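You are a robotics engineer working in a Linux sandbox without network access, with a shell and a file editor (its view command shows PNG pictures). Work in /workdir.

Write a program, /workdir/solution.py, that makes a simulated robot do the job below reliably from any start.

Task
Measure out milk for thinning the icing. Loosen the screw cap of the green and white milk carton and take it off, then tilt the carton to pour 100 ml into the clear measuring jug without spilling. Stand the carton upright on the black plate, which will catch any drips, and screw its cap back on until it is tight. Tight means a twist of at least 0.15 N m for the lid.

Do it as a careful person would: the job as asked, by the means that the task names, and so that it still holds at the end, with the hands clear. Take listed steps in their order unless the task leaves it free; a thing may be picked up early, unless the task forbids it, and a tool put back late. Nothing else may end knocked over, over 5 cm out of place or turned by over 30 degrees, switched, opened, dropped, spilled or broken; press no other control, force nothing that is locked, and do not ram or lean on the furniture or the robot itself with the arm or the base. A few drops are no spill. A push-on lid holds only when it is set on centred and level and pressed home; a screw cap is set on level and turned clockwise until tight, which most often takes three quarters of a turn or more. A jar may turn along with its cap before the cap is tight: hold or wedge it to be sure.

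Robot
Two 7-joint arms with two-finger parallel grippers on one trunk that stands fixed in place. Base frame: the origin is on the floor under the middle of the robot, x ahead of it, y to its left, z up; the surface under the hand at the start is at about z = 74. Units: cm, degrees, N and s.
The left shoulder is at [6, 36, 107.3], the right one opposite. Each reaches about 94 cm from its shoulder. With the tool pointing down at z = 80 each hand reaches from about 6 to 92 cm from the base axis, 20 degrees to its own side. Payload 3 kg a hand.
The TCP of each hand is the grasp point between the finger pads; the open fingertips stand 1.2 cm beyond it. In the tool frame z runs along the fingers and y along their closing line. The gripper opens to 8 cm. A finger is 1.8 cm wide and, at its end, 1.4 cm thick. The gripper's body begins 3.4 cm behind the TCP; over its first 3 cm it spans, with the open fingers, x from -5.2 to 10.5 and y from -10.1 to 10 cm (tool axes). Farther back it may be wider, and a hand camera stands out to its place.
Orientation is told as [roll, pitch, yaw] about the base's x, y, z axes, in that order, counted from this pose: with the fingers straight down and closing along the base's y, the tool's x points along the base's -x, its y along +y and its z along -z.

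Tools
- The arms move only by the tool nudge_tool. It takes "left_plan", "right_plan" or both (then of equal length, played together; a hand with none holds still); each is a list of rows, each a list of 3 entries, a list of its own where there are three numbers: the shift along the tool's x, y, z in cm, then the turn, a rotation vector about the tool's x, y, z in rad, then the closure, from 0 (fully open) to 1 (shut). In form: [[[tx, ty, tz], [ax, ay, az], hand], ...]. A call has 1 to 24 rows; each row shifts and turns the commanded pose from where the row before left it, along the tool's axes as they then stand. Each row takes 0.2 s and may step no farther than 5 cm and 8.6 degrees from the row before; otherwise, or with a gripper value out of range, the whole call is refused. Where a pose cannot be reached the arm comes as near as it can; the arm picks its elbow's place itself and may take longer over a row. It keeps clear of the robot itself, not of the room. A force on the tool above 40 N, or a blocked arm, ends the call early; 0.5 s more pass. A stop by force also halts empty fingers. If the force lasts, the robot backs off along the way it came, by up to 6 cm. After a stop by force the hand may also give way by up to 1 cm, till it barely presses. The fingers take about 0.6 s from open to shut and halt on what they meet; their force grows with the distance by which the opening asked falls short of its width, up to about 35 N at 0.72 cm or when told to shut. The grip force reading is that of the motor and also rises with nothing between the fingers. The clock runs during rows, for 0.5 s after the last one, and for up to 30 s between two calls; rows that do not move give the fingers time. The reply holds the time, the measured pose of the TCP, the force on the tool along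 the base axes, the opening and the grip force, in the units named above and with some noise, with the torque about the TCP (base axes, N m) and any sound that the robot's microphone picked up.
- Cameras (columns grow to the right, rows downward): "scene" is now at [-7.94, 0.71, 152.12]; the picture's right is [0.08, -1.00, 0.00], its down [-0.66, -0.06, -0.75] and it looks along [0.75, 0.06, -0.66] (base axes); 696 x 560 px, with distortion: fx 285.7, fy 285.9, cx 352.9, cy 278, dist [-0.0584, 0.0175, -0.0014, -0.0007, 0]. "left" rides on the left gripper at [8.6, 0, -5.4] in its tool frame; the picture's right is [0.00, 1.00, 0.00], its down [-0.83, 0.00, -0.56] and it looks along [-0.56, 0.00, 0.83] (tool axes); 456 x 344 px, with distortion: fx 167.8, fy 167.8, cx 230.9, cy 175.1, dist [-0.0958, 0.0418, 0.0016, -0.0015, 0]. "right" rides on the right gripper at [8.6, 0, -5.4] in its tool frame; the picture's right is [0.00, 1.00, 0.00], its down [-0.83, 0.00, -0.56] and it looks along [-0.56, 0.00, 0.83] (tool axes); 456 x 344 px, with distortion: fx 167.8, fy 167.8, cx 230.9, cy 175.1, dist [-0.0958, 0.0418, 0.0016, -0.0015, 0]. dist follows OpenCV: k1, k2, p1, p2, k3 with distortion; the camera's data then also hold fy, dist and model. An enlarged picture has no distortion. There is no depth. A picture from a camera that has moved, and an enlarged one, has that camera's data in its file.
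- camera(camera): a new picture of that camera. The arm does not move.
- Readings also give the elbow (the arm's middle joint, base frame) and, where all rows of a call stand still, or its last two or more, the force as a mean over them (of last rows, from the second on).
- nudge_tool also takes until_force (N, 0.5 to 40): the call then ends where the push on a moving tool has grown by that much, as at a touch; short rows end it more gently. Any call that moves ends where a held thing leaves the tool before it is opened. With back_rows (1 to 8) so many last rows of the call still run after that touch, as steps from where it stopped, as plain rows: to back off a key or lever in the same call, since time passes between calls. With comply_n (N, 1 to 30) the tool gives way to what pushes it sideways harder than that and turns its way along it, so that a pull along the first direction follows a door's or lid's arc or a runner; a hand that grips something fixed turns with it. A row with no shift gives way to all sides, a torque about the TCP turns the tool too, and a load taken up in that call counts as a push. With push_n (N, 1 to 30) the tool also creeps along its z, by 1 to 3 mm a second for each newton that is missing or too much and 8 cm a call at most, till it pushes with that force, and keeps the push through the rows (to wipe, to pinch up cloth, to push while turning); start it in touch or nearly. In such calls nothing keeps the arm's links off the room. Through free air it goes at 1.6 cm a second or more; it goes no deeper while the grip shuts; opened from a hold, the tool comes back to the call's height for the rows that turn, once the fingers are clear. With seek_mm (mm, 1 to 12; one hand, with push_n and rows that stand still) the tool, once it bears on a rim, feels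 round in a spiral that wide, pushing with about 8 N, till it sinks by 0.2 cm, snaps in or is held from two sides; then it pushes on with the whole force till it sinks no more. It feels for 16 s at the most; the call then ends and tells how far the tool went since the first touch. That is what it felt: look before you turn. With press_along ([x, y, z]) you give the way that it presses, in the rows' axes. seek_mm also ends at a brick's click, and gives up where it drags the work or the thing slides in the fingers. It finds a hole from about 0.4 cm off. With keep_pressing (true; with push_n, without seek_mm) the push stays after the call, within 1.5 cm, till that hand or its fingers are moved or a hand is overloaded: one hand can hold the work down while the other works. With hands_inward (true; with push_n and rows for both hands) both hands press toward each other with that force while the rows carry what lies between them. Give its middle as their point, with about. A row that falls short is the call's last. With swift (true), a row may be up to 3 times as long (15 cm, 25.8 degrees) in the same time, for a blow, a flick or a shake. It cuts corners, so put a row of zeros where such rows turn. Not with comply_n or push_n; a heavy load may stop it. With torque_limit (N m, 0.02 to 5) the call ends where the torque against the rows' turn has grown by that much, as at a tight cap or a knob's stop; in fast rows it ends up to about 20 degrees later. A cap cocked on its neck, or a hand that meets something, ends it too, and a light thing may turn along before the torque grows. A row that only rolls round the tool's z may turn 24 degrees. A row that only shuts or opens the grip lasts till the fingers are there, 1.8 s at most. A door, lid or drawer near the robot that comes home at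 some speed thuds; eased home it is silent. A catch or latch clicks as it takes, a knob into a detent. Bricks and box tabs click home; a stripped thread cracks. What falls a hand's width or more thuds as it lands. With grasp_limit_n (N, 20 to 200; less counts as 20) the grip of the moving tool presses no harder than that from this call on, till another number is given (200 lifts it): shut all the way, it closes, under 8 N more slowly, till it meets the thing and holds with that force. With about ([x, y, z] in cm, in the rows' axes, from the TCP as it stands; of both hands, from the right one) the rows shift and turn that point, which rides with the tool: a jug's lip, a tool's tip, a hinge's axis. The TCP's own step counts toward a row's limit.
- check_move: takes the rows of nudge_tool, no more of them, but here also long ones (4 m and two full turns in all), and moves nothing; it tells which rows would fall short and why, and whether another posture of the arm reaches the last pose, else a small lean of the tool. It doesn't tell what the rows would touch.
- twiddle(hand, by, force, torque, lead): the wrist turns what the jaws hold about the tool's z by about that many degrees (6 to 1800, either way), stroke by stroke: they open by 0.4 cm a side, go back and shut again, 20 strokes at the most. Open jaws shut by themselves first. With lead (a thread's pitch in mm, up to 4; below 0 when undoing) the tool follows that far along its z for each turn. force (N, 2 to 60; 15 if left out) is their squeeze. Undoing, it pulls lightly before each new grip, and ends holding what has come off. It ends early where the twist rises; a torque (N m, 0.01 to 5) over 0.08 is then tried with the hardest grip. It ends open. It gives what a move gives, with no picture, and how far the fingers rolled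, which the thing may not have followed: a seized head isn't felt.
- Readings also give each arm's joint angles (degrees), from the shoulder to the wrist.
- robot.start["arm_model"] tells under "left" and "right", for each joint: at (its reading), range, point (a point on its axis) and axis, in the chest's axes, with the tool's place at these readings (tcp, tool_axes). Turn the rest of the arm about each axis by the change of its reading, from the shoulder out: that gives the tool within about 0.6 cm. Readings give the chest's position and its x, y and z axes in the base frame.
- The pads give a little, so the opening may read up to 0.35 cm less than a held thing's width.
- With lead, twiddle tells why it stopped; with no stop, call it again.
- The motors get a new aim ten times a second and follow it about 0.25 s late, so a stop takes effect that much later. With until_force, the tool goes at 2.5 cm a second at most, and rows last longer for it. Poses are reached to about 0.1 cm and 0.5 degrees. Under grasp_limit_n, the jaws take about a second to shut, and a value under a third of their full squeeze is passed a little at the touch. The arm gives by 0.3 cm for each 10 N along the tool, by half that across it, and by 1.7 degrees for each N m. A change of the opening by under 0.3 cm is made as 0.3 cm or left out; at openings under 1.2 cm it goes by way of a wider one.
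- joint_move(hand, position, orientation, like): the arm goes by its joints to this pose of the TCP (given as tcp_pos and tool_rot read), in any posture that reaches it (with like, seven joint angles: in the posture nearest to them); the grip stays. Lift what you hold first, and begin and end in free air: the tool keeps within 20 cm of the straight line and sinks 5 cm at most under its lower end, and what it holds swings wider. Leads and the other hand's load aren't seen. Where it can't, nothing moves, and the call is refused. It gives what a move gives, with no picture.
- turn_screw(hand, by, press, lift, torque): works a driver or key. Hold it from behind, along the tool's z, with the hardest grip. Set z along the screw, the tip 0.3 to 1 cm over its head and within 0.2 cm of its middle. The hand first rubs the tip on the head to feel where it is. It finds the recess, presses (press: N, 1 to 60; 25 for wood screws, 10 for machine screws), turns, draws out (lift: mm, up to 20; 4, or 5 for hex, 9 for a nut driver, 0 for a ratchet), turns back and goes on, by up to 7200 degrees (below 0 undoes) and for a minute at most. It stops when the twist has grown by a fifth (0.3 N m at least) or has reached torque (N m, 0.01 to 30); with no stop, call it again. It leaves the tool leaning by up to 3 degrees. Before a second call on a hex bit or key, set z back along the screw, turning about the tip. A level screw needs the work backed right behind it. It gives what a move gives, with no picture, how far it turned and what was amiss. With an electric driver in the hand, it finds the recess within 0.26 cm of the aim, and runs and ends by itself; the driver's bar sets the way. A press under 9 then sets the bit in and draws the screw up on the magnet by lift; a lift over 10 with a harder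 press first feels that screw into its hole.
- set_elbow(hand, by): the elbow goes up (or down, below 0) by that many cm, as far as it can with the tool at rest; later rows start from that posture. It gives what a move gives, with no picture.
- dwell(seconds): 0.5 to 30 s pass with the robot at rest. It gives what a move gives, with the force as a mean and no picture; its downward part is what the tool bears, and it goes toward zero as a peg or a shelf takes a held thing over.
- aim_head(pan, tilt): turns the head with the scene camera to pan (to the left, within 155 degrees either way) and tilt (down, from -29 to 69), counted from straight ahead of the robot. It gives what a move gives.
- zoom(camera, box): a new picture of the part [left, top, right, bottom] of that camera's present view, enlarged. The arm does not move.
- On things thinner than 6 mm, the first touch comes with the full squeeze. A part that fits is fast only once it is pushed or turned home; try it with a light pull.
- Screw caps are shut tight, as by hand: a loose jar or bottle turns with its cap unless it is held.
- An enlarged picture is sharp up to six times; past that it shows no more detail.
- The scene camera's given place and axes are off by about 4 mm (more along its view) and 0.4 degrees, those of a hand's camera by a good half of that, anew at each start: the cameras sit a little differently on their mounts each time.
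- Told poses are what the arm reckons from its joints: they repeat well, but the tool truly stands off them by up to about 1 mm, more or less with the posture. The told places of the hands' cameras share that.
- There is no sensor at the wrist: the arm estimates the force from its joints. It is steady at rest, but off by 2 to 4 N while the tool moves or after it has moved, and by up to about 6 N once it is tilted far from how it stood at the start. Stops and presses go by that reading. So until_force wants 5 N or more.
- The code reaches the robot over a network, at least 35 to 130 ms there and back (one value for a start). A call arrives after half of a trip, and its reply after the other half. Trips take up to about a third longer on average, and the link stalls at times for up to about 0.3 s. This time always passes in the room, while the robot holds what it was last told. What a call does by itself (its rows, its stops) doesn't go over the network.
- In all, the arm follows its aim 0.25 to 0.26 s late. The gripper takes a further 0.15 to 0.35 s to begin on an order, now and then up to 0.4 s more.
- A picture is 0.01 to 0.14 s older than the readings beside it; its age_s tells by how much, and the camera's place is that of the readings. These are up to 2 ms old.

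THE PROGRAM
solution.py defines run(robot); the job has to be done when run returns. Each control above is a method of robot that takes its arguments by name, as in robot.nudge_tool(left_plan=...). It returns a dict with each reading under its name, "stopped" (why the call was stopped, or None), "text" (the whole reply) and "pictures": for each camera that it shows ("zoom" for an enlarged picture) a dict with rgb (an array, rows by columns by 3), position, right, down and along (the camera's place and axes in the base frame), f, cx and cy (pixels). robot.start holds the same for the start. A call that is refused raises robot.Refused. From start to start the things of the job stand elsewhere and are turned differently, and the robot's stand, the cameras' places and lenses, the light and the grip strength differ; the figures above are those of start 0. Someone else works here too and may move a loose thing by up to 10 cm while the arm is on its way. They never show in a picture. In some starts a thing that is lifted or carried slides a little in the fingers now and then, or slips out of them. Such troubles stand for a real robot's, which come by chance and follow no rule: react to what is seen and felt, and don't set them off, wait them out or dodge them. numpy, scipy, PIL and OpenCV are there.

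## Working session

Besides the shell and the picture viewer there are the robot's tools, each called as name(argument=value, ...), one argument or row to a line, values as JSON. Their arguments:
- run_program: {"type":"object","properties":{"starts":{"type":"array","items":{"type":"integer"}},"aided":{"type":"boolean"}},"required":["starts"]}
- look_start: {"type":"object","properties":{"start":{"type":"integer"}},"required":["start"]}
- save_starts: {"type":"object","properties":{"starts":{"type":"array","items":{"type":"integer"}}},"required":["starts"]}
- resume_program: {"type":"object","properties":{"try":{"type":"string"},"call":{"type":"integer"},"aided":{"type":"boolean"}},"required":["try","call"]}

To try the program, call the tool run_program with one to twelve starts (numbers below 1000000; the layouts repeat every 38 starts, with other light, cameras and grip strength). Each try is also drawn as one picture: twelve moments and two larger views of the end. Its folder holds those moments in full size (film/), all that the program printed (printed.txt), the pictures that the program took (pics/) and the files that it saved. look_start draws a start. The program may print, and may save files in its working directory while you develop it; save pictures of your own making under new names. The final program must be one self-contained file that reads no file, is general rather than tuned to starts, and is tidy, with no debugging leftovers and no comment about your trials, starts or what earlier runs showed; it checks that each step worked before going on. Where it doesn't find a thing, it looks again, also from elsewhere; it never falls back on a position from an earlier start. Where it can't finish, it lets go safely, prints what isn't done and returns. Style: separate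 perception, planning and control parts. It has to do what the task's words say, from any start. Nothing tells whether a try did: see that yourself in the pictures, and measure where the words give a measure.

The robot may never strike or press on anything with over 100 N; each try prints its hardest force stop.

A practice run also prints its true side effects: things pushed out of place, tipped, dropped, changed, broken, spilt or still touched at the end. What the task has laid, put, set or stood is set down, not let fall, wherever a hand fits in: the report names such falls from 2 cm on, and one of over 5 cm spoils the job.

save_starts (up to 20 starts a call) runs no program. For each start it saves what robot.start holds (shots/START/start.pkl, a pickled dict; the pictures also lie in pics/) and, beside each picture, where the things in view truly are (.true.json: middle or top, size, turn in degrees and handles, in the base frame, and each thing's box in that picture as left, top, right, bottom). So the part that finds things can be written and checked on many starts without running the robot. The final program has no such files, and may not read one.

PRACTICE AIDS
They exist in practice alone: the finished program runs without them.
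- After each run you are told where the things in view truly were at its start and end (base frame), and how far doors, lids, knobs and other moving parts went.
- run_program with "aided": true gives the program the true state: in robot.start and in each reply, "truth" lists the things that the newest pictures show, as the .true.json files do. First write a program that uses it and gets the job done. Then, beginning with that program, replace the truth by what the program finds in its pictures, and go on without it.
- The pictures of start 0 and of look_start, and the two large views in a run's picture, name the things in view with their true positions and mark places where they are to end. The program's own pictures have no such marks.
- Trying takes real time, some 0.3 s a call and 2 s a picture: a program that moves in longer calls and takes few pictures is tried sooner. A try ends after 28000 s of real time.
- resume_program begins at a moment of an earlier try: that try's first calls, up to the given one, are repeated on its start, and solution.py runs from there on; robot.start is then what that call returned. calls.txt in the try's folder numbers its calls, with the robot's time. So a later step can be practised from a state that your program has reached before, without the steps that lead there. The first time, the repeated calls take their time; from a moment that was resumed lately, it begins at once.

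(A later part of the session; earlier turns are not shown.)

```bash
cd /workdir; sed -n 1,420p src/b_see.py
```

```text
FALL, SCORE, PARTS = [0], [0], []  # DBG
# ================================================================== PERCEPTION
CAMERA_PLACE = np.array([8.6, 0.0, -5.4])      # a hand's camera in the tool's axes
CAMERA_LEAN = 34.2                             # of its line of sight toward the fingers
GRID = 0.5                                     # spacing of the places that a search tries
MAY_MOVE = 14.0                                # a thing is sought this far from its last place
CIRCLE = np.arange(0.0, 360.0, 5.0)


def hidden(eye, points, balls):
    """Which points lie behind one of the balls (x, y, z, radius) as seen from eye."""
    rays = np.reshape(points, (-1, 3)) - eye
    lengths = np.linalg.norm(rays, axis=1)
    centres = balls[:, :3] - eye
    along = (rays / lengths[:, None]) @ centres.T
    beside = (centres ** 2).sum(1) - along ** 2
    covered = (beside < balls[:, 3] ** 2) & (along > 0) & (along < lengths[:, None])
    return covered.any(1).reshape(np.shape(points)[:-1])


class View:
    """A picture and the camera that took it; blocked lists balls that may hide things in it."""

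    def __init__(self, picture, blocked=None):
        self.rgb = np.asarray(picture["rgb"], np.float32)
        self.eye = np.array(picture["position"], float)
        self.axes = np.array([picture[name] for name in ("right", "down", "along")], float).T
        self.focal = np.array([picture["f"], picture.get("fy", picture["f"])], float)
        self.middle = np.array([picture["cx"], picture["cy"]], float)
        self.lens = picture.get("dist")
        self.size = np.array(self.rgb.shape[1::-1])
        self.blocked = np.zeros((0, 4)) if blocked is None else blocked

    def project(self, points):
        local = (np.asarray(points) - self.eye) @ self.axes
        flat = np.clip(local[..., :2] / np.maximum(local[..., 2:], 0.1), -2.5, 2.5)
        if self.lens is not None:
            k1, k2, p1, p2, k3 = self.lens
            x, y = flat[..., 0], flat[..., 1]
            r2 = x * x + y * y
            gain = 1 + r2 * (k1 + r2 * (k2 + r2 * k3))
            flat = np.stack([x * gain + 2 * p1 * x * y + p2 * (r2 + 2 * x * x),
                             y * gain + 2 * p2 * x * y + p1 * (r2 + 2 * y * y)], -1)
        return self.middle + self.focal * flat

    def frames(self, points):
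        pixels = self.project(points)
        return ((pixels > 1) & (pixels < self.size - 2)).all(-1) & ((points - self.eye) @ self.axes[:, 2] > 0)

    def sees(self, points):
        return self.frames(points) & ~hidden(self.eye, points, self.blocked)

    def sample(self, layer, points):
        """The values of a layer (an image of the picture's size) where the points appear."""
        pixels = self.project(points)
        return map_coordinates(layer, [pixels[..., 1], pixels[..., 0]], order=1, mode="nearest")

    def blurred(self, layer, place, cm):
        """The layer blurred by so many cm of a thing at that place."""
        return cv2.GaussianBlur(layer, (0, 0), max(0.5, cm * self.focal[0] / np.linalg.norm(place - self.eye)))

    @cached_property
    def logs(self):
        """The colours' logarithms, less the cast of the bright parts."""
        logs = np.log(cv2.GaussianBlur(self.rgb, (0, 0), 0.6) + 6)
        grey = logs.mean(2, keepdims=True)
        bright = (logs.max(2) < np.log(256)) | (logs.max(2) <= np.percentile(logs.max(2), 20))
        bright &= grey[..., 0] >= np.percentile(grey[bright], 65)
        return logs - np.median((logs - grey)[bright], axis=0)

    @cached_property
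    def grey(self):
        return self.logs.mean(2)

    @cached_property
    def warmth(self):
        """Red over green: the jug's wall lowers it a little, milk raises it."""
        return self.logs[..., 0] - self.logs[..., 1]

    @cached_property
    def green(self):
        """From 0 for what isn't green to 1 for the green of the carton and its cap."""
        return np.clip((self.logs[..., 1] - self.logs[..., ::2].max(2) - 0.03) / 0.17, 0, 1)

    @cached_property
    def table_grey(self):
        points = search_grid(TABLE, None)[::4, ::4]
        seen = self.frames(points)
        return np.percentile(self.sample(self.grey, points[seen]) if seen.sum() > 30 else self.grey, 75)

    @cached_property
    def black(self):
        return np.clip((self.table_grey - self.logs.max(2) - 0.35) / 0.6, 0, 1)

    @cached_property
    def clear(self):
        """Falls where the table is seen through the jug's wall."""
        return self.grey + 2.5 * self.warmth


def search_grid(z, near):
    """Places on a level plane, over the work area or round the place near."""
    (x0, x1), (y0, y1) = WORK_AREA if near is None else near[:2, None] + (-MAY_MOVE, MAY_MOVE)
    xs, ys = np.meshgrid(np.arange(x0, x1, GRID), np.arange(y0, y1, GRID), indexing="ij")
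    return np.stack([xs, ys, np.full_like(xs, z)], -1)


def shifts_round(place, reach, step):
    """Level places round a given one, the nearest first."""
    shifts = np.array(list(itertools.product(np.arange(-reach, reach + step / 2, step), repeat=2)))
    return place[:2] + shifts[np.argsort(np.linalg.norm(shifts, axis=1))]


def best_of(cost, starts, size):
    """Local minima from several starts; the lowest."""
    fits = [minimize(cost, start, method="Nelder-Mead",
                     options=dict(initial_simplex=start + np.vstack([np.zeros(len(start)), np.diag(size)]),
                                  xatol=3e-3, fatol=1e-4)) for start in np.asarray(starts, float)]
    return min(fits, key=lambda fit: fit.fun)


def find_round(views, layer, grid, inside, outside):
    """The place of the grid where a layer is high within one band of radii and low within
    another, and the contrast there; weaker where little of the bands is in view."""
    reach = int(outside[1] / GRID) + 1
    offsets = np.mgrid[-reach:reach + 1, -reach:reach + 1] * GRID
    margined = np.pad(grid, ((reach, reach), (reach, reach), (0, 0)), "reflect", reflect_type="odd")
    sums = np.zeros((2, 2, *margined.shape[:2]))
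    for view in views:
        seen = view.sees(margined).astype(float)
        values = view.sample(view.blurred(getattr(view, layer), grid.mean((0, 1)), 0.15), margined)
        for band, (low, high) in enumerate((inside, outside)):
            kernel = (low <= np.hypot(*offsets)) & (np.hypot(*offsets) <= high)
            sums[band] += [cv2.filter2D(part, -1, kernel / kernel.sum()) for part in (values * seen, seen)]
    means = sums[:, 0] / np.maximum(sums[:, 1], 1e-3)
    contrast = ((means[0] - means[1]) * np.clip(sums[:, 1].min(0) / 0.4, 0, 1))[reach:-reach, reach:-reach]
    best = np.unravel_index(contrast.argmax(), contrast.shape)
    return grid[best], contrast[best]


def fit_edges(views, layer, edges, starts, size, blurs, limit=np.inf):
    """Fits an outline. edges(values, eye) gives points just inside and just outside of it,
    between which the layer should fall. Returns the values, the mean fall and the part in view."""
    for blur in blurs:
        parts = []
        for view in views:
            inner, outer = edges(starts[0], view.eye, blur)
            seen = view.sees(inner) & view.sees(outer)
            if seen.mean() > 0.1:
                parts.append((view, view.blurred(layer(view), inner.mean(0), blur / 2), seen))
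        if not parts:
            return starts[0], 0.0, 0.0

        def cost(values):
            falls = [np.subtract(*view.sample(image, np.array(edges(values, view.eye, blur))))[seen]
                     for view, image, seen in parts]
            return -np.clip(np.concatenate(falls), -limit, limit).mean()

        fit = best_of(cost, sorted(starts, key=cost)[:2], blur * np.array(size))
        starts = [fit.x]
    return fit.x, -fit.fun, max(seen.mean() for _, _, seen in parts)


def camera_offset(view, tool):
    """How far a hand's camera sits off its told place, in the tool's axes, by the outline of
    the dark pads of the open fingers."""
    corners = np.array([(0.75, 4.1, 1.03), (0.75, 5.0, 1.03), (0.75, 5.0, -0.4), (0.75, 4.0, -1.42)])
    sides = np.diff(corners, axis=0)
    points = (corners[:-1] + np.linspace(0.2, 0.8, 5)[:, None, None] * sides).reshape(-1, 3)
    out = np.tile(np.cross(X, unit(sides)), (5, 1))
    points, out = (np.vstack([half, half * (1, -1, 1)]) for half in (points, out))

    def edges(offset, eye, gap):
        return carry(tool, points - offset - gap * out), carry(tool, points - offset + gap * out)

    starts = np.array(sorted(itertools.product((-0.4, 0, 0.4), repeat=3), key=np.linalg.norm))
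    offset, fall, _ = fit_edges([view], lambda view: -view.rgb.mean(2) / 255, edges, starts, (1, 1, 1), (0.3, 0.08))
    FALL[0] = fall  # DBG
    return offset if fall > 0.05 and np.abs(offset).max() < 1.0 else np.zeros(3)


def bare_table(views, carton, plate):
    """A function that tells how much bare table lies round given places. Bare is what the first
    view that sees it shows even, bright and colourless, and what lies in the carton's shade.
    The inside of a pale dish looks alike, but no bare line leads there from the carton or the plate."""
    grid = search_grid(TABLE, None)
    bare, odd, seen = np.zeros((3, *grid.shape[:2]), bool)
    for view in views:
        slope = np.hypot(*np.gradient(cv2.GaussianBlur(view.grey, (0, 0), 0.8)))
        tint = np.abs(view.logs - view.grey[..., None]).max(2)
        plain = (slope < 0.025) & (tint < 0.05) & (view.grey > view.table_grey - 0.55)
        new = view.sees(grid) & ~seen
        bare |= new & (view.sample(plain.astype(float), grid) > 0.9)
        odd |= new & (view.sample(((tint > 0.15) | (view.black > 0.9)).astype(float), grid) > 0.5)
        seen |= new
    front = np.flatnonzero(bare.mean(1) > 0.55).min(initial=len(bare))
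    bare |= (carton.distance(grid + Z) < 7.0) & ~odd
    bare[:front] = False
    passable = (bare | (plate.distance(grid + Z) < 4.5) | (carton.distance(grid + Z) < 1.0)).astype(float)
    passable = cv2.medianBlur(passable.astype(np.float32), 3)
    gaps = GRID * cv2.distanceTransform(np.pad(bare, 1).astype(np.uint8), cv2.DIST_L2, 5)[1:-1, 1:-1]

    def read(layer, places):
        return map_coordinates(layer, np.moveaxis(places[..., :2] - grid[0, 0, :2], -1, 0) / GRID, order=1)

    def room(places):
        lines = np.array([np.linspace(thing.foot, places, 90) for thing in (carton, plate)])
        return read(gaps, places) * (read(passable, lines).min(1).max(0) > 0.5)

    return room


# ------------------------------------------------------------------ the carton
def find_carton(views, near=None):
    """By its green square top."""
    base = TABLE if near is None else near[2]
    top, contrast = find_round(views, "green", search_grid(base + CARTON_TOP, near), (1.9, 3.2), (5.2, 6.5))
    return fit_carton(views, Carton(at_height(top, base), 0.0)) if contrast > 0.3 else None


def fit_carton(views, guess):
    def edges(values, eye, gap):
        out = towards(values[2] + np.repeat(np.arange(0, 360, 90), 10))
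        middles = at_height(values, guess.foot[2] + CARTON_TOP - 0.1) + (CARTON_HALF - 0.1) * out
        along = np.tile(np.linspace(-2.9, 2.9, 10), 4)
        near = ((eye - middles) * out).sum(1) > 0          # there a green flap may hang between the corners
        points = middles + np.where(near, 2.9 * np.sign(along), along)[:, None] * np.cross(Z, out) - 0.4 * near[:, None] * Z
        return points - gap * out, points + gap * out

    starts = [np.r_[guess.foot[:2], yaw] for yaw in np.arange(0, 90, 7.5)]
    values, fall, seen = fit_edges(views, lambda view: view.green, edges, starts, (1, 1, 10), (0.6, 0.25))
    FALL[0] = fall  # DBG
    return Carton(at_height(values, guess.foot[2]), float(values[2])) if fall > 0.15 and seen > 0.6 else None


def fit_flange(view, foot):
    """The middle of the white ring round the neck, by the half of it that faces the camera."""
    def edges(values, eye, gap):
        middle = at_height(values, foot[2] + FLANGE_HEIGHT)
        headings = heading_of(eye - foot) + np.linspace(-105, 105, 36)
        return ring(middle, FLANGE_RADIUS - gap, headings), ring(middle, FLANGE_RADIUS + gap, headings)

    values, fall, seen = fit_edges([view], lambda view: -view.green, edges, shifts_round(foot, 2.1, 0.15), (1, 1), (0.13, 0.07))
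    return at_height(values, foot[2] + FLANGE_HEIGHT) if fall > 0.5 and seen > 0.8 else None


def fit_face(view, foot, heading, least):
    """The carton's foot by the upright edges of the face that the camera looks at; None if
    they aren't about where they should be, or show less clearly than least."""
    ahead, across = towards(heading), towards(heading + 90)
    aside, heights = np.arange(-7.5, 7.5, 0.04), np.linspace(-16, 0, 48) + min(view.eye[2] - foot[2] + 0.4, 21.0)
    width, fits = round(2 * FACE_HALF / 0.04), []
    for depth in np.arange(-3.5, 4.0, 0.1):
        face = foot + (depth - CARTON_HALF) * ahead + aside[:, None] * across + heights[:, None, None] * Z
        steps = gaussian_filter1d([view.sample(view.logs[..., colour], face) for colour in range(3)], 1.5, order=1)
        edge = np.minimum(np.abs(gaussian_filter1d(steps, 2.0, axis=1)).max(0) / 0.02, 1).mean(0)
        edge -= 0.5 * gaussian_filter1d(edge, 12)
        both = np.minimum(edge[width:], edge[:-width]) + 0.25 * (edge[width:] + edge[:-width])
        fits.append((both.max(), depth, aside[both.argmax()] + FACE_HALF))
    score, depth, side = max(fits)
    FALL[0] = score  # DBG
    return foot + depth * ahead + side * across if score > least and abs(depth) < 2 and abs(side) < 1.3 else None


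class SlideWatch:
    """Tells how far the held carton has slid down, by the print on the face before the camera."""
    STEP, GAPS = 0.05, np.arange(-0.2, 0.61, 0.1)
    HEIGHTS, SIDES = np.arange(2.9, 10.0, STEP), np.arange(-2.5, 2.5, STEP)    # in the tool's axes

    def __init__(self, view, tool, hold):
        self.hold = hold
        self.first = self.prints(view, tool, [0.0])[0]

    def prints(self, view, tool, gaps):
        """The ink on the face and where it can be seen, were the face farther off by each of the gaps."""
        paper = cv2.morphologyEx(view.grey, cv2.MORPH_CLOSE, np.ones((35, 35)))
        ink = np.maximum(np.clip((paper - view.grey - 0.08) / 0.4, 0, 1), view.green * (view.grey < paper.max() - 0.5))
        face = np.stack(np.broadcast_arrays(self.HEIGHTS[:, None], self.SIDES, self.hold[2, 3] - CARTON_HALF), -1)
        found = []
        for gap in gaps:
            points = carry(tool, face + gap * Z)
            across, down = np.moveaxis(view.project(points) / view.size, -1, 0)
            too_near = (np.abs(across - 0.5) < 0.24) & (down < 0.48)       # the camera may not picture the face there
            found.append((cv2.GaussianBlur(view.sample(ink, points) * ~too_near, (0, 0), 0.15 / self.STEP),
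                          view.frames(points) & ~too_near))
        return found

    def slide(self, view, tool):
        """In cm; None if it is too great to tell."""
        fits = []
        for gap, (ink, seen) in zip(self.GAPS, self.prints(view, tool, self.GAPS)):
            for rows in range(-10, 46, 2):
                then, known = (part[max(rows, 0):len(part) + min(rows, 0)] for part in self.first)
                now, shown = (part[max(-rows, 0):len(part) - max(rows, 0)] for part in (ink, seen))
                both = known & shown
                change = np.abs(now - then)[both].sum() / ((now + then + 0.06)[both].sum() + 1e-6)
                fits.append((change + 0.002 * abs(rows) + 0.02 * abs(gap), rows * self.STEP))
        change, slide = min(fits)
        FALL[0] = change  # DBG
        return slide if change < 0.3 and slide < 2.0 else None


# --------------------------------------------------------------------- the cap
def green_outlines(view):
    """The outlines, in pixels, of the green patches; glare may have bleached their middles."""
    outlines = []
    for least in (0.17, 0.11):
        mask = (cv2.GaussianBlur(view.logs[..., 1] - view.logs[..., ::2].max(2), (0, 0), 0.5) > least).astype(np.uint8)
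        outlines += cv2.findContours(mask, cv2.RETR_EXTERNAL, cv2.CHAIN_APPROX_NONE)[0]
    return [outline[:, 0].astype(float) for outline in outlines
            if cv2.contourArea(outline) > max(30, 0.5 * cv2.contourArea(cv2.convexHull(outline)))]


def cap_sized(view, outline, place):
    """Whether an outline is about where and as large as the cap would show at that place."""
    scale = view.focal[0] / ((place - view.eye) @ view.axes[:, 2])
    off = np.linalg.norm(outline.mean(0) - view.project(place))
    return 0 <= off < 2 * scale and 1.8 * scale < np.ptp(outline, axis=0).max() < 4.5 * scale


def fit_cap(view, outline, placed, start):
    """Fits the cap's silhouette; placed(values) is its pose, with z toward its closed end.
    Returns the misfit in cm and the values."""
    directions = towards(np.arange(0.0, 360.0, 15.0))[:, :2].T
    extent = (outline @ directions).max(0) + 0.3
    rims = np.vstack([ring(height * Z, radius, CIRCLE) for radius, height in CAP_PROFILE])

    def misfits(values):
        cap = placed(values)
        return ((view.project(carry(cap, rims)) @ directions).max(0) - extent) * np.linalg.norm(place_of(cap) - view.eye)

    fit = least_squares(lambda values: misfits(values) / view.focal[0], start, loss="soft_l1", f_scale=0.05, x_scale="jac")
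    return float(np.sqrt(np.mean(fit.fun ** 2))), fit.x


def cap_like(view, near):
    """The green patches of the cap's size: each one's outline and its place on the table."""
    grid = search_grid(TABLE + CAP_HEIGHT / 2, near).reshape(-1, 3)
    pixels = view.project(grid)
    for outline in green_outlines(view):
        place = grid[np.linalg.norm(pixels - outline.mean(0), axis=1).argmin()]
        if cap_sized(view, outline, place):
            yield outline, place


def find_cap(view, near, ground):
    """The pose of what looks most like the cap, lying flat or on its edge; ground(place) is
    the height of what it would lie on."""
    def flat(values):
        return pose(at_height(values, ground(values) + CAP_HEIGHT / 2))

    def on_edge(values):
        return pose(at_height(values, ground(values) + CAP_RADIUS), turn(Z, values[2]) @ turn(Y, 90))

    found = []
    for outline, place in cap_like(view, near):
        tries = [(flat, place[:2], 0.0)] + [(on_edge, np.r_[place[:2], heading], 0.015) for heading in range(0, 360, 60)]
        for placed, start, doubt in tries:
            misfit, values = fit_cap(view, outline, placed, start)
            found.append((misfit + doubt, placed(values)))
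    misfit, cap = min(found, key=lambda fit: fit[0], default=(np.inf, None))
    FALL[:] = [misfit]  # DBG
    return cap if misfit < 0.17 else None


def cap_in_hand(view, tool):
    """The middle of the held cap in the tool's axes, and its lean; None if it isn't seen there."""
    def placed(values):
        return tool @ pose(values[:3], turn(Y, 180 + values[3]))

    fits = [fit_cap(view, outline, placed, (0, 0, 0.7, 0))
            for outline in green_outlines(view) if cap_sized(view, outline, place_of(tool))]
    misfit, values = min(fits, key=lambda fit: max(fit[0], 0.05), default=(np.inf, None))
    FALL[0] = misfit  # DBG
    return (values[:3], values[3]) if misfit < 0.1 else None


def neck_shown(view, flange):
    """How much white neck shows between the flange and the cap, at the most."""
    heights = np.arange(0.0, 1.2, 0.01)
    headings = heading_of(view.eye - flange) + np.linspace(-50, 50, 21)
    green = view.sample(view.green, ring(flange + heights[:, None, None] * Z, CAP_RADIUS, headings))
    return float(np.percentile((green < 0.5).sum(0), 85) * 0.01)


# ------------------------------------------------------------------- the plate
def find_plate(views, near=None):
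    rim, contrast = find_round(views, "black", search_grid(TABLE + PLATE_RIM, near), (7.5, 9.4), (10.6, 12.0))
    return fit_plate(views, Plate(at_height(rim, TABLE))) if contrast > 0.4 else None


def fit_plate(views, guess):
    """By the outline of what is black, and then by the sharp edge within it, since the plate's shadow is as dark."""
    def edges(values, eye, gap):
        rim = at_height(values, TABLE + PLATE_RIM)
        return ring(rim, PLATE_RADIUS - gap, CIRCLE), ring(rim, PLATE_RADIUS + gap, CIRCLE)

    values, fall, seen = fit_edges(views, lambda view: view.black, edges, [guess.foot[:2]], (1, 1), (0.7, 0.3))
    if fall < 0.3 or seen < 0.3:
        return None
    values = fit_edges(views, lambda view: -view.grey, edges, shifts_round(values, 2.4, 0.3), (1, 1), (0.2,), 0.3)[0]
    return Plate(at_height(values, TABLE))


# --------------------------------------------------------------------- the jug
def jug_outline(feet, eye, gap):
    """Points just inside and just outside of the outline of a jug at each of the feet: the near
    half of its base, the far half of its rim and its two sides."""
    sight = eye - feet
    facing = np.degrees(np.arctan2(sight[..., 1], sight[..., 0]))[..., None]
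    grazing = (JUG_FOOT_RADIUS + JUG_FLARE * sight[..., 2]) / np.maximum(np.hypot(sight[..., 0], sight[..., 1]), 1.0)
    side = np.degrees(np.arccos(np.minimum(grazing, 0.8)))[..., None]
    wall, base, rim = np.linspace(1.5, 13, 7), np.linspace(-0.9, 0.9, 10), np.linspace(-0.95, 0.95, 16)
    headings = facing + np.concatenate([side + 0 * wall, -side + 0 * wall, side * base, 180 + (180 - side) * rim], -1)
    heights = np.r_[wall, wall, 0 * base + 0.1, 0 * rim + JUG_HEIGHT]
    centres = feet[..., None, :] + heights[:, None] * Z
    return ring(centres, jug_radius(heights) - gap, headings), ring(centres, jug_radius(heights) + gap, headings)


def wall_like(fall):
```

```bash
cd /workdir; sed -n 420,545p src/b_see.py; sed -n 1,260p src/c_plan.py
```

```text
def wall_like(fall):
    """From 0 to 1 for a fall of the size that the jug's wall makes; less for others."""
    return np.interp(fall, (-0.1, 0.0, 0.12, 0.5, 0.9), (-0.7, 0.0, 1.0, 1.0, 0.2))


def find_jug(views, near=None):
    """By the faint shade and tint that its wall lays over the table; less will do where it is expected."""
    feet = search_grid(TABLE, near)[::2, ::2]
    total, weight = np.zeros((2, *feet.shape[:2]))
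    for view in views:
        inner, outer = jug_outline(feet, view.eye, 0.7)
        clear = view.blurred(view.clear, feet.mean((0, 1)), 0.3)
        seen = view.sees((inner + outer) / 2) & (view.sample(view.black, outer) < 0.5)
        total += (wall_like(view.sample(clear, outer) - view.sample(clear, inner)) * seen).mean(-1)
        weight += seen.mean(-1)
    contrast = total / np.maximum(weight, 0.7 * len(views))
    best = np.unravel_index(contrast.argmax(), contrast.shape)
    rival = contrast[np.linalg.norm(feet - feet[best], axis=-1) > 6].max()
    expected = near is not None and np.linalg.norm(feet[best] - near) < 2 and contrast[best] > rival + 0.15
    FALL[:] = contrast[best], rival  # DBG
    return Jug(feet[best], 0.0) if contrast[best] > (0.45 if expected else 0.62) else None


def fit_jug(views, guess):
    def edges(values, eye, gap):
        return jug_outline(at_height(values, TABLE), eye, gap)

    def foot_in(views):
        values, fall, seen = fit_edges(views, lambda view: -view.clear, edges, [guess.foot[:2]], (1, 1), (0.5, 0.22), 0.2)
        return at_height(values, TABLE) if fall > 0.06 and seen > 0.5 else None

    foot, headings = foot_in(views), np.arange(0.0, 360.0, 2.0)
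    if foot is None:
        return None
    score = np.zeros(len(headings))
    for view in views:
        own = foot_in([view])
        shown = handle_score(view, foot if own is None or np.linalg.norm(own - foot) > 1.5 else own, headings)
        score += maximum_filter1d(shown, 5, mode="wrap") + shown / 4
    SCORE[0] = score  # DBG
    return Jug(foot, float(wrap(headings[score.argmax()])))


def handle_score(view, foot, headings):
    """How well a band like the handle shows at each heading, and the red scale a quarter turn from it."""
    out, across = towards(headings)[:, None], towards(headings + 90)[:, None]
    line = foot + HANDLE_LINE[:, :1] * out + HANDLE_LINE[:, 1:] * Z
    along = np.gradient(line, axis=1)
    aside, thick = unit(np.cross(along, line - view.eye)), unit(np.cross(along, across))
    half = np.hypot(HANDLE_HALF_WIDTH * (aside * across).sum(-1), 0.45 * (aside * thick).sum(-1))[..., None]
    clear = view.blurred(view.clear, foot, 0.1)
    falls = [view.sample(clear, line + side * (half + 0.35) * aside) - view.sample(clear, line + side * (half - 0.25) * aside)
             for side in (1, -1)]
    band = (np.minimum(*wall_like(falls)).clip(-0.1) * view.sees(line)).mean(1)
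    heights = np.linspace(1.5, 12.5, 110)
    scale = ring(foot + heights[:, None] * Z, jug_radius(heights), headings[:, None] - 85)
    warmth = view.blurred(view.warmth, foot, 0.04)
    red = view.sample(warmth, scale) - gaussian_filter1d(view.sample(warmth, scale), 4, axis=1)
    marks = (np.clip(red / 0.03 - 0.3, 0, 1) * view.sees(scale)).mean(1)
    PARTS.append((band, gaussian_filter1d(marks, 5, mode="wrap")))  # DBG
    return band + 2 * gaussian_filter1d(marks, 5, mode="wrap")


def steps_in(profile, width):
    """The height of the step at each place of a profile, seen over about width samples to either side."""
    return gaussian_filter1d(profile, width, order=1, mode="nearest") * 2.5 * width


class LevelGauge:
    """Reads the milk in the jug from a low side view, against a picture from before the pour."""
    DEPTHS = np.arange(-0.8, 3.0, 0.02)

    def __init__(self, view, jug):
        self.empty, self.facing = view, heading_of(view.eye - jug.foot)
        ways = np.array([towards(self.facing + 90), Z])

        def cost(shift):
            return -self.base_contrast(view, jug.foot + shift @ ways)

        shifts = np.array(list(itertools.product(np.arange(-1.5, 1.51, 0.1), np.arange(-0.7, 1.11, 0.06))))
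        fit = best_of(cost, sorted(shifts, key=cost)[:3], (0.1, 0.05))
        self.foot, self.contrast = jug.foot + fit.x @ ways, -fit.fun      # the foot as this camera has it

    def base_contrast(self, view, foot):
        """How well the dark line round the jug's floor and its two sides show for a jug at foot."""
        def shade(height, radius, headings):
            return view.sample(view.grey, ring(foot + np.asarray(height)[..., None] * Z, radius, self.facing + headings))

        near, sides, heights = np.linspace(-75, 75, 50), np.array([-83, 83]), np.linspace(0.6, 3.4, 12)[:, None]
        floor = shade(0.2, JUG_FLOOR_RADIUS + 0.06, near) - shade(0.34, JUG_FLOOR_RADIUS - 0.04, near)
        walls = shade(heights, jug_radius(heights) + 0.08, sides) - shade(heights, jug_radius(heights) - 0.37, sides)
        return float(floor.mean() + 0.7 * walls.mean())

    def wall(self, depths, aside):
        """Points on the inside of the wall, a row for each depth, round the heading aside from the camera's."""
        return ring(self.foot + (JUG_FLOOR + depths[:, None, None]) * Z, JUG_FLOOR_RADIUS + JUG_FLARE * depths[:, None],
                    self.facing + aside + np.linspace(-50, 50, 120))

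    def far_steps(self, view):
        """Milk hides the far wall's green tint up to its level. Gives the depths and the broad and fine steps."""
        wall = self.wall(self.DEPTHS, 180)
        warmer = view.sample(view.warmth, wall) - self.empty.sample(self.empty.warmth, wall)
        brighter = view.sample(view.grey, wall) - self.empty.sample(self.empty.grey, wall)
        milk = np.where(brighter - np.median(brighter) > 0.4, 0.025, np.clip(warmer, -0.07, 0.07)).mean(1)
        return self.DEPTHS, -steps_in(milk, 11) - 0.008, -steps_in(milk, 4)

    def near_steps(self, view):
        """Behind the near wall the milk's side is evenly dark, and its top brighter."""
        depths = self.DEPTHS[(self.DEPTHS > 0.15) & (self.DEPTHS < 2.3)]
        now, then = (each.sample(each.grey, self.wall(depths, 0)) for each in (view, self.empty))
        rise, change = (np.median(grey - grey[0], axis=1) for grey in (now, now - then))
        uneven = np.r_[np.zeros(14), np.maximum.accumulate(np.abs(rise))[:-14]]
        return depths, np.minimum(steps_in(rise, 9), steps_in(change, 9)) - uneven - 0.05, steps_in(rise, 4)

    def read(self, view):
        """The milk's volume in ml. Tints don't show in glare, so the near wall serves then."""
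        wall = self.wall(self.DEPTHS, 180)
        glare = max((each.sample(each.rgb.max(2), wall) > 248).mean() for each in (view, self.empty))
        depths, broad, fine = self.near_steps(view) if glare > 0.01 else self.far_steps(view)
        if broad.max() < 0:
            return 0.0
        depth = max(0.0, depths[np.where(np.abs(depths - depths[broad.argmax()]) < 0.15, fine, -1).argmax()] - 0.02)
        return float(np.pi * depth * (JUG_FLOOR_RADIUS + JUG_FLARE * depth / 2) ** 2)
# ==================================================================== PLANNING
GRIP_HEIGHT = 8.5           # of the right hand's grasp above the carton's foot
HIGH_GRIP = 20.3            # the same, for a grasp over the jug's rim
STAND_OFF = 9.5             # the right hand comes down this far from the grasp
READY_Z = 114.0             # at this height the level hand clears everything
CROSS_Z = 104.0             # and at this one the hand that points down
CARRY_GAP = 4.5             # under the carton's foot while it is carried
WAIT_GAP = 3.0              # the carton waits this far from where its tilt begins
LOOK_GAP = 6.0              # the left hand looks at the cap or the neck from this far above
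LOOKOUT_Z = 122.0           # of the left camera while it looks at the jug or the plate
PICK_HEIGHT = 0.7           # of the left hand's grasp point above the middle of the lying cap
GAUGE_HEIGHT = 10.5         # of the left camera above the table while it reads the level
GAUGE_TILT = 45.0           # no milk flows up to this tilt
MAX_TILT = 97.0
SAFE_GAP = 1.0              # least planned distance from any thing
ARM_GAP = 3.0               # least planned distance between the arms
LEFT_REACH = 72.5           # from the shoulder, over the table, with the hand pointing down
HIGH_REACH = 62.0           # the same at the height where it parks
ELBOW_OPEN = 36.0           # the elbow's angle near which the arm is stretched out

# Tilt, the lip's distance short of the jug's axis, the lip's height above the table.
POUR_TRACK = np.array([(0, 20.0, 27.8), (20, 13.5, 27.0), (30, 10.0, 26.0), (40, 6.0, 24.8), (50, 2.5, 23.7),
                       (55, 1.2, 23.2), (60, 0.0, 22.9), (65, -1.2, 22.6), (70, -1.5, 21.7), (75, -1.5, 20.9),
                       (80, -1.5, 20.0), (85, -1.5, 19.3), (90, -1.5, 18.7), (100, -1.0, 18.4)])
POUR_ASIDE = 0.8            # the lip stays this far to the hand's side of the jug's axis

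HAND_POINTS = np.vstack([box_surface((-2.4, -10.1, -10.0), (2.4, 10.1, -3.4), 1.7),
                         box_surface((-3.2, -5.0, -10.0), (3.2, 5.0, -5.0), 3.4),
                         box_surface((7.0, -1.6, -7.6), (10.6, 1.6, -3.4), 2.2),
                         box_surface((-0.9, -5.6, -3.4), (0.9, 5.6, 1.2), 2.3)])
CARTON_POINTS = box_surface((-CARTON_HALF, -CARTON_HALF, 0), (CARTON_HALF, CARTON_HALF, CARTON_TOP), 1.4)
HAND_BALLS = np.array([(0, y, -6.7, 4.3) for y in (-7, -3.5, 0, 3.5, 7)] + [(8.8, 0, -5.5, 2.8), (0, 0, -1, 3.0)])


def level_hand(heading):
    """Fingers level and along the heading, camera on top."""
    ahead = towards(heading)
    return np.c_[Z, np.cross(ahead, Z), ahead]


def down_hand(yaw):
    return turn(Z, yaw) @ FINGERS_DOWN


def grasp_pose(foot, heading, height, back=0.0):
    """With the grasp point on the carton's axis the palm touches its face, which keeps it from swinging."""
    return pose(foot + height * Z - back * towards(heading), level_hand(heading))


def hold_at(height):
    """The carton's pose in the right hand's axes; the carton's own x runs along the fingers."""
    return np.linalg.inv(grasp_pose(np.zeros(3), 0.0, height))


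def raised_to(matrix, z):
    return pose(at_height(place_of(matrix), z), matrix[:3, :3])


def standing_pose(foot, heading, hold):
    """The right hand's pose that has the carton upright at foot."""
    return pose(foot, turn(Z, heading)) @ np.linalg.inv(hold)


def pouring_pose(jug, heading, side, hold, tilt, short, height):
    """The right hand's pose that has the carton tilted toward the jug, from its left (side 1) or right (-1)."""
    ahead = towards(heading)
    lip = jug.foot + short * towards(heading + 90 * side) - POUR_ASIDE * ahead + height * Z
    rotation = turn(ahead, side * tilt) @ level_hand(heading)
    return pose(lip - rotation @ carry(hold, (0, -side * LIP_RADIUS, LIP_HEIGHT)), rotation)


@dataclass
class PourTrack:
    """Where the lip goes as the carton tilts: rows as in POUR_TRACK."""
    heading: float
    side: int
    rows: np.ndarray
    detour: float           # how far it strays from the usual track where milk may flow

    @classmethod
    def around(cls, jug, heading, side, hold):
        """The usual track, drawn back or raised where the hand or the carton would come near the jug."""
        body = np.vstack([HAND_POINTS, carry(hold, CARTON_POINTS)])
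        rows, detour = [], 0.0
        for tilt, short, height in POUR_TRACK:
            weight = np.interp(tilt, (50, 70), (0.3, 1.5))
            changes = itertools.product((0, 0.7, 1.5, 2.5, 4), (0, 0.6, 1.2, 2, 3))
            for back, up in sorted(changes, key=lambda change: weight * change[0] + change[1]):
                hand = pouring_pose(jug, heading, side, hold, tilt, short + back, height + up)
                if jug.distance(carry(hand, body)).min() >= SAFE_GAP + 0.3:
                    break
            else:
                return None
            rows.append((tilt, short + back, height + up))
            if 60 < tilt <= 90:
                detour = max(detour, weight * back + up)
        return cls(heading, side, np.array(rows), detour)

    def pose_at(self, jug, hold, tilt):
        short, height = (np.interp(tilt, self.rows[:, 0], self.rows[:, i]) for i in (1, 2))
        return pouring_pose(jug, self.heading, self.side, hold, tilt, short, height)


def carton_holds(tilt):
    """How much milk stays in the carton at this tilt."""
    width = 2 * CARTON_HALF - 0.1
    behind_lip = np.linspace(LIP_HEIGHT - CARTON_TOP, LIP_HEIGHT, 200)
    depth = np.clip(width / 2 - LIP_RADIUS + behind_lip / np.tan(np.radians(tilt)), 0, width)
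    return float(depth.mean() * width * CARTON_TOP)


def tilt_to_pour(tilt, ml):
    """The tilt at which the carton holds so much less than at this one."""
    tilts = np.arange(MAX_TILT, GAUGE_TILT - 10, -0.5)
    return float(np.interp(carton_holds(tilt) - ml, [carton_holds(t) for t in tilts], tilts))


def viewing_pose(eye, target, raised=8.0):
    """A hand's pose with its camera at eye and the target that many degrees from the
    picture's middle, on the side away from the fingers."""
    sight = target - eye
    rise = np.degrees(np.arctan2(sight[2], np.hypot(sight[0], sight[1])))
    rotation = turn(Z, heading_of(sight)) @ turn(Y, CAMERA_LEAN - 90 - rise - raised) @ FINGERS_DOWN
    return pose(eye - rotation @ CAMERA_PLACE, rotation)


LEFT_PARK = pose((33.0, 50.0, 120.0), down_hand(0.0))
SURVEY_POSES = {"left": viewing_pose(np.array([42.0, 26.0, 124.0]), np.array([63.0, -2.0, 80.0]), 14.0),
                "right": viewing_pose(np.array([42.0, -34.0, 124.0]), np.array([64.0, -22.0, 80.0]), 14.0)}


class Arm:
    """Kinematics and a coarse shape of one arm."""

    def __init__(self, start, hand):
        model, chest = start["arm_model"][hand], np.array(start["chest position"])
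        self.home = np.array(model["at"])
        self.low, self.high = np.array(model["range"]).T
        self.low[3] = ELBOW_OPEN
        self.points = np.array(model["point"]) + chest
        self.axes = unit(np.array(model["axis"]))
        axes = Rotation.from_matrix(np.array(model["tool_axes"]).T).as_matrix()
        self.tool = pose(np.array(model["tcp"]) + chest, axes)
        self.shoulder = self.points[0]
        self.bulge = 7.0 if hand == "right" else -7.0       # of the forearm, along the wrist's axis

    def forward(self, joints):
        """The tool's pose, and a point and the direction of each joint's axis."""
        rotation, shift = np.eye(3), np.zeros(3)
        points, axes = np.empty((7, 3)), np.empty((7, 3))
        for i in range(7):
            points[i], axes[i] = rotation @ self.points[i] + shift, rotation @ self.axes[i]
            step = turn(axes[i], joints[i] - self.home[i])
            rotation, shift = step @ rotation, step @ (shift - points[i]) + points[i]
        return pose(shift, rotation) @ self.tool, points, axes

    def solve(self, goal, joints, rounds=12):
        """The joint angles for a pose, by the least motion from joints; None if there are none."""
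        joints = np.array(joints, float)
        for _ in range(rounds):
            tool, points, axes = self.forward(joints)
            error = np.r_[(place_of(goal) - place_of(tool)) / 30, rotation_vector(goal[:3, :3] @ tool[:3, :3].T)]
            if np.linalg.norm(error) < 3e-3:
                return joints
            jacobian = np.vstack([np.cross(axes, place_of(tool) - points).T / 30, axes.T])
            change = jacobian.T @ np.linalg.solve(jacobian @ jacobian.T + 1e-3 * np.eye(6), error)
            joints = np.clip(joints + np.degrees(change) * min(1, 0.4 / np.abs(change).max()), self.low, self.high)
        return None

    def freedom(self, joints):
        """Degrees left to the nearest joint limit."""
        return float(np.minimum(joints - self.low, self.high - joints).min())

    def follow(self, joints, route):
        """The postures along a route of poses; None where a joint comes near its limit."""
        postures, last = [np.array(joints, float)], self.forward(joints)[0]
        least = min(4.0, self.freedom(postures[0]) - 0.5)
        for goal in route:
            for step in between(last, goal, 4.0, 10.0):
                postures.append(self.solve(step, postures[-1]))
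                if postures[-1] is None or self.freedom(postures[-1]) < least:
                    return None
            last = goal
        return postures

    def shape(self, joints, hold=None, fine=False):
        """Balls (x, y, z, radius) that cover the links, the hand and a held carton."""
        tool, points, axes = self.forward(joints)
        wrist, across, fingers = points[4], axes[5], tool[:3, 2]
        forearm = axes[4] * np.sign(axes[4] @ (wrist - points[3]))
        centres = [points[2], points[3], wrist]
        centres += [wrist - back * forearm for back in (22, 29, 36)]
        centres += [wrist - back * forearm + self.bulge * across for back in (0, 6, 12, 17)]
        centres += [points[6] - back * fingers for back in (4, 8, 12.5)]
        balls = [np.c_[centres, [7.5, 7.5, 5.5] + [6.5] * 3 + [5.7] * 4 + [5.2] * 3]]
        parts = [(tool, HAND_POINTS if fine else HAND_BALLS)]
        if hold is not None:
            parts.append((tool @ hold, CARTON_POINTS if fine else CARTON_BALLS))
        for frame, part in parts:
            balls.append(np.c_[carry(frame, part[:, :3]), np.zeros(len(part)) if fine else part[:, 3]])
        return np.vstack(balls)

    def sweep(self, postures, hold=None, fine=False):
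        return np.vstack([self.shape(joints, hold, fine) for joints in postures])


def gap_to(things, balls):
    return min(float((thing.distance(balls[:, :3]) - balls[:, 3]).min()) for thing in things)


def gap_between(balls, others):
    spans = np.linalg.norm(balls[:, None, :3] - others[None, :, :3], axis=-1)
    return float((spans - balls[:, None, 3] - others[None, :, 3]).min())


def spread(spots, costs, apart):
    """The spots, the cheapest first, less those near to a cheaper one."""
    kept = []
    for spot in spots[np.argsort(costs)]:
        if all(np.linalg.norm(spot - other) >= apart for other in kept):
            kept.append(spot)
    return kept


def headroom(balls):
    return float((balls[:, 2] - balls[:, 3]).min()) - TABLE


@dataclass
class Grasp:
    heading: float
    height: float
    ready: np.ndarray       # the posture above the place where the hand comes down
    holding: np.ndarray     # the posture at the grasp
    merit: float


@dataclass
class Carry:
    heading: float
    route: list
    postures: list
    merit: float


@dataclass
class Pour:
    track: PourTrack
    route: list             # to the place where the carton waits beside the jug
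    waiting: np.ndarray     # the posture there
    tilting: list           # the postures from the tilt at which the level must be in view
    merit: float


class Planner:
    """Chooses grasps and routes that are within reach and clear of the things."""

    def __init__(self, start):
        self.left, self.right = Arm(start, "left"), Arm(start, "right")
        self.parked_joints = self.left.solve(LEFT_PARK, (-20, -25, 0, 130, 0, 75, -20), 40)
```

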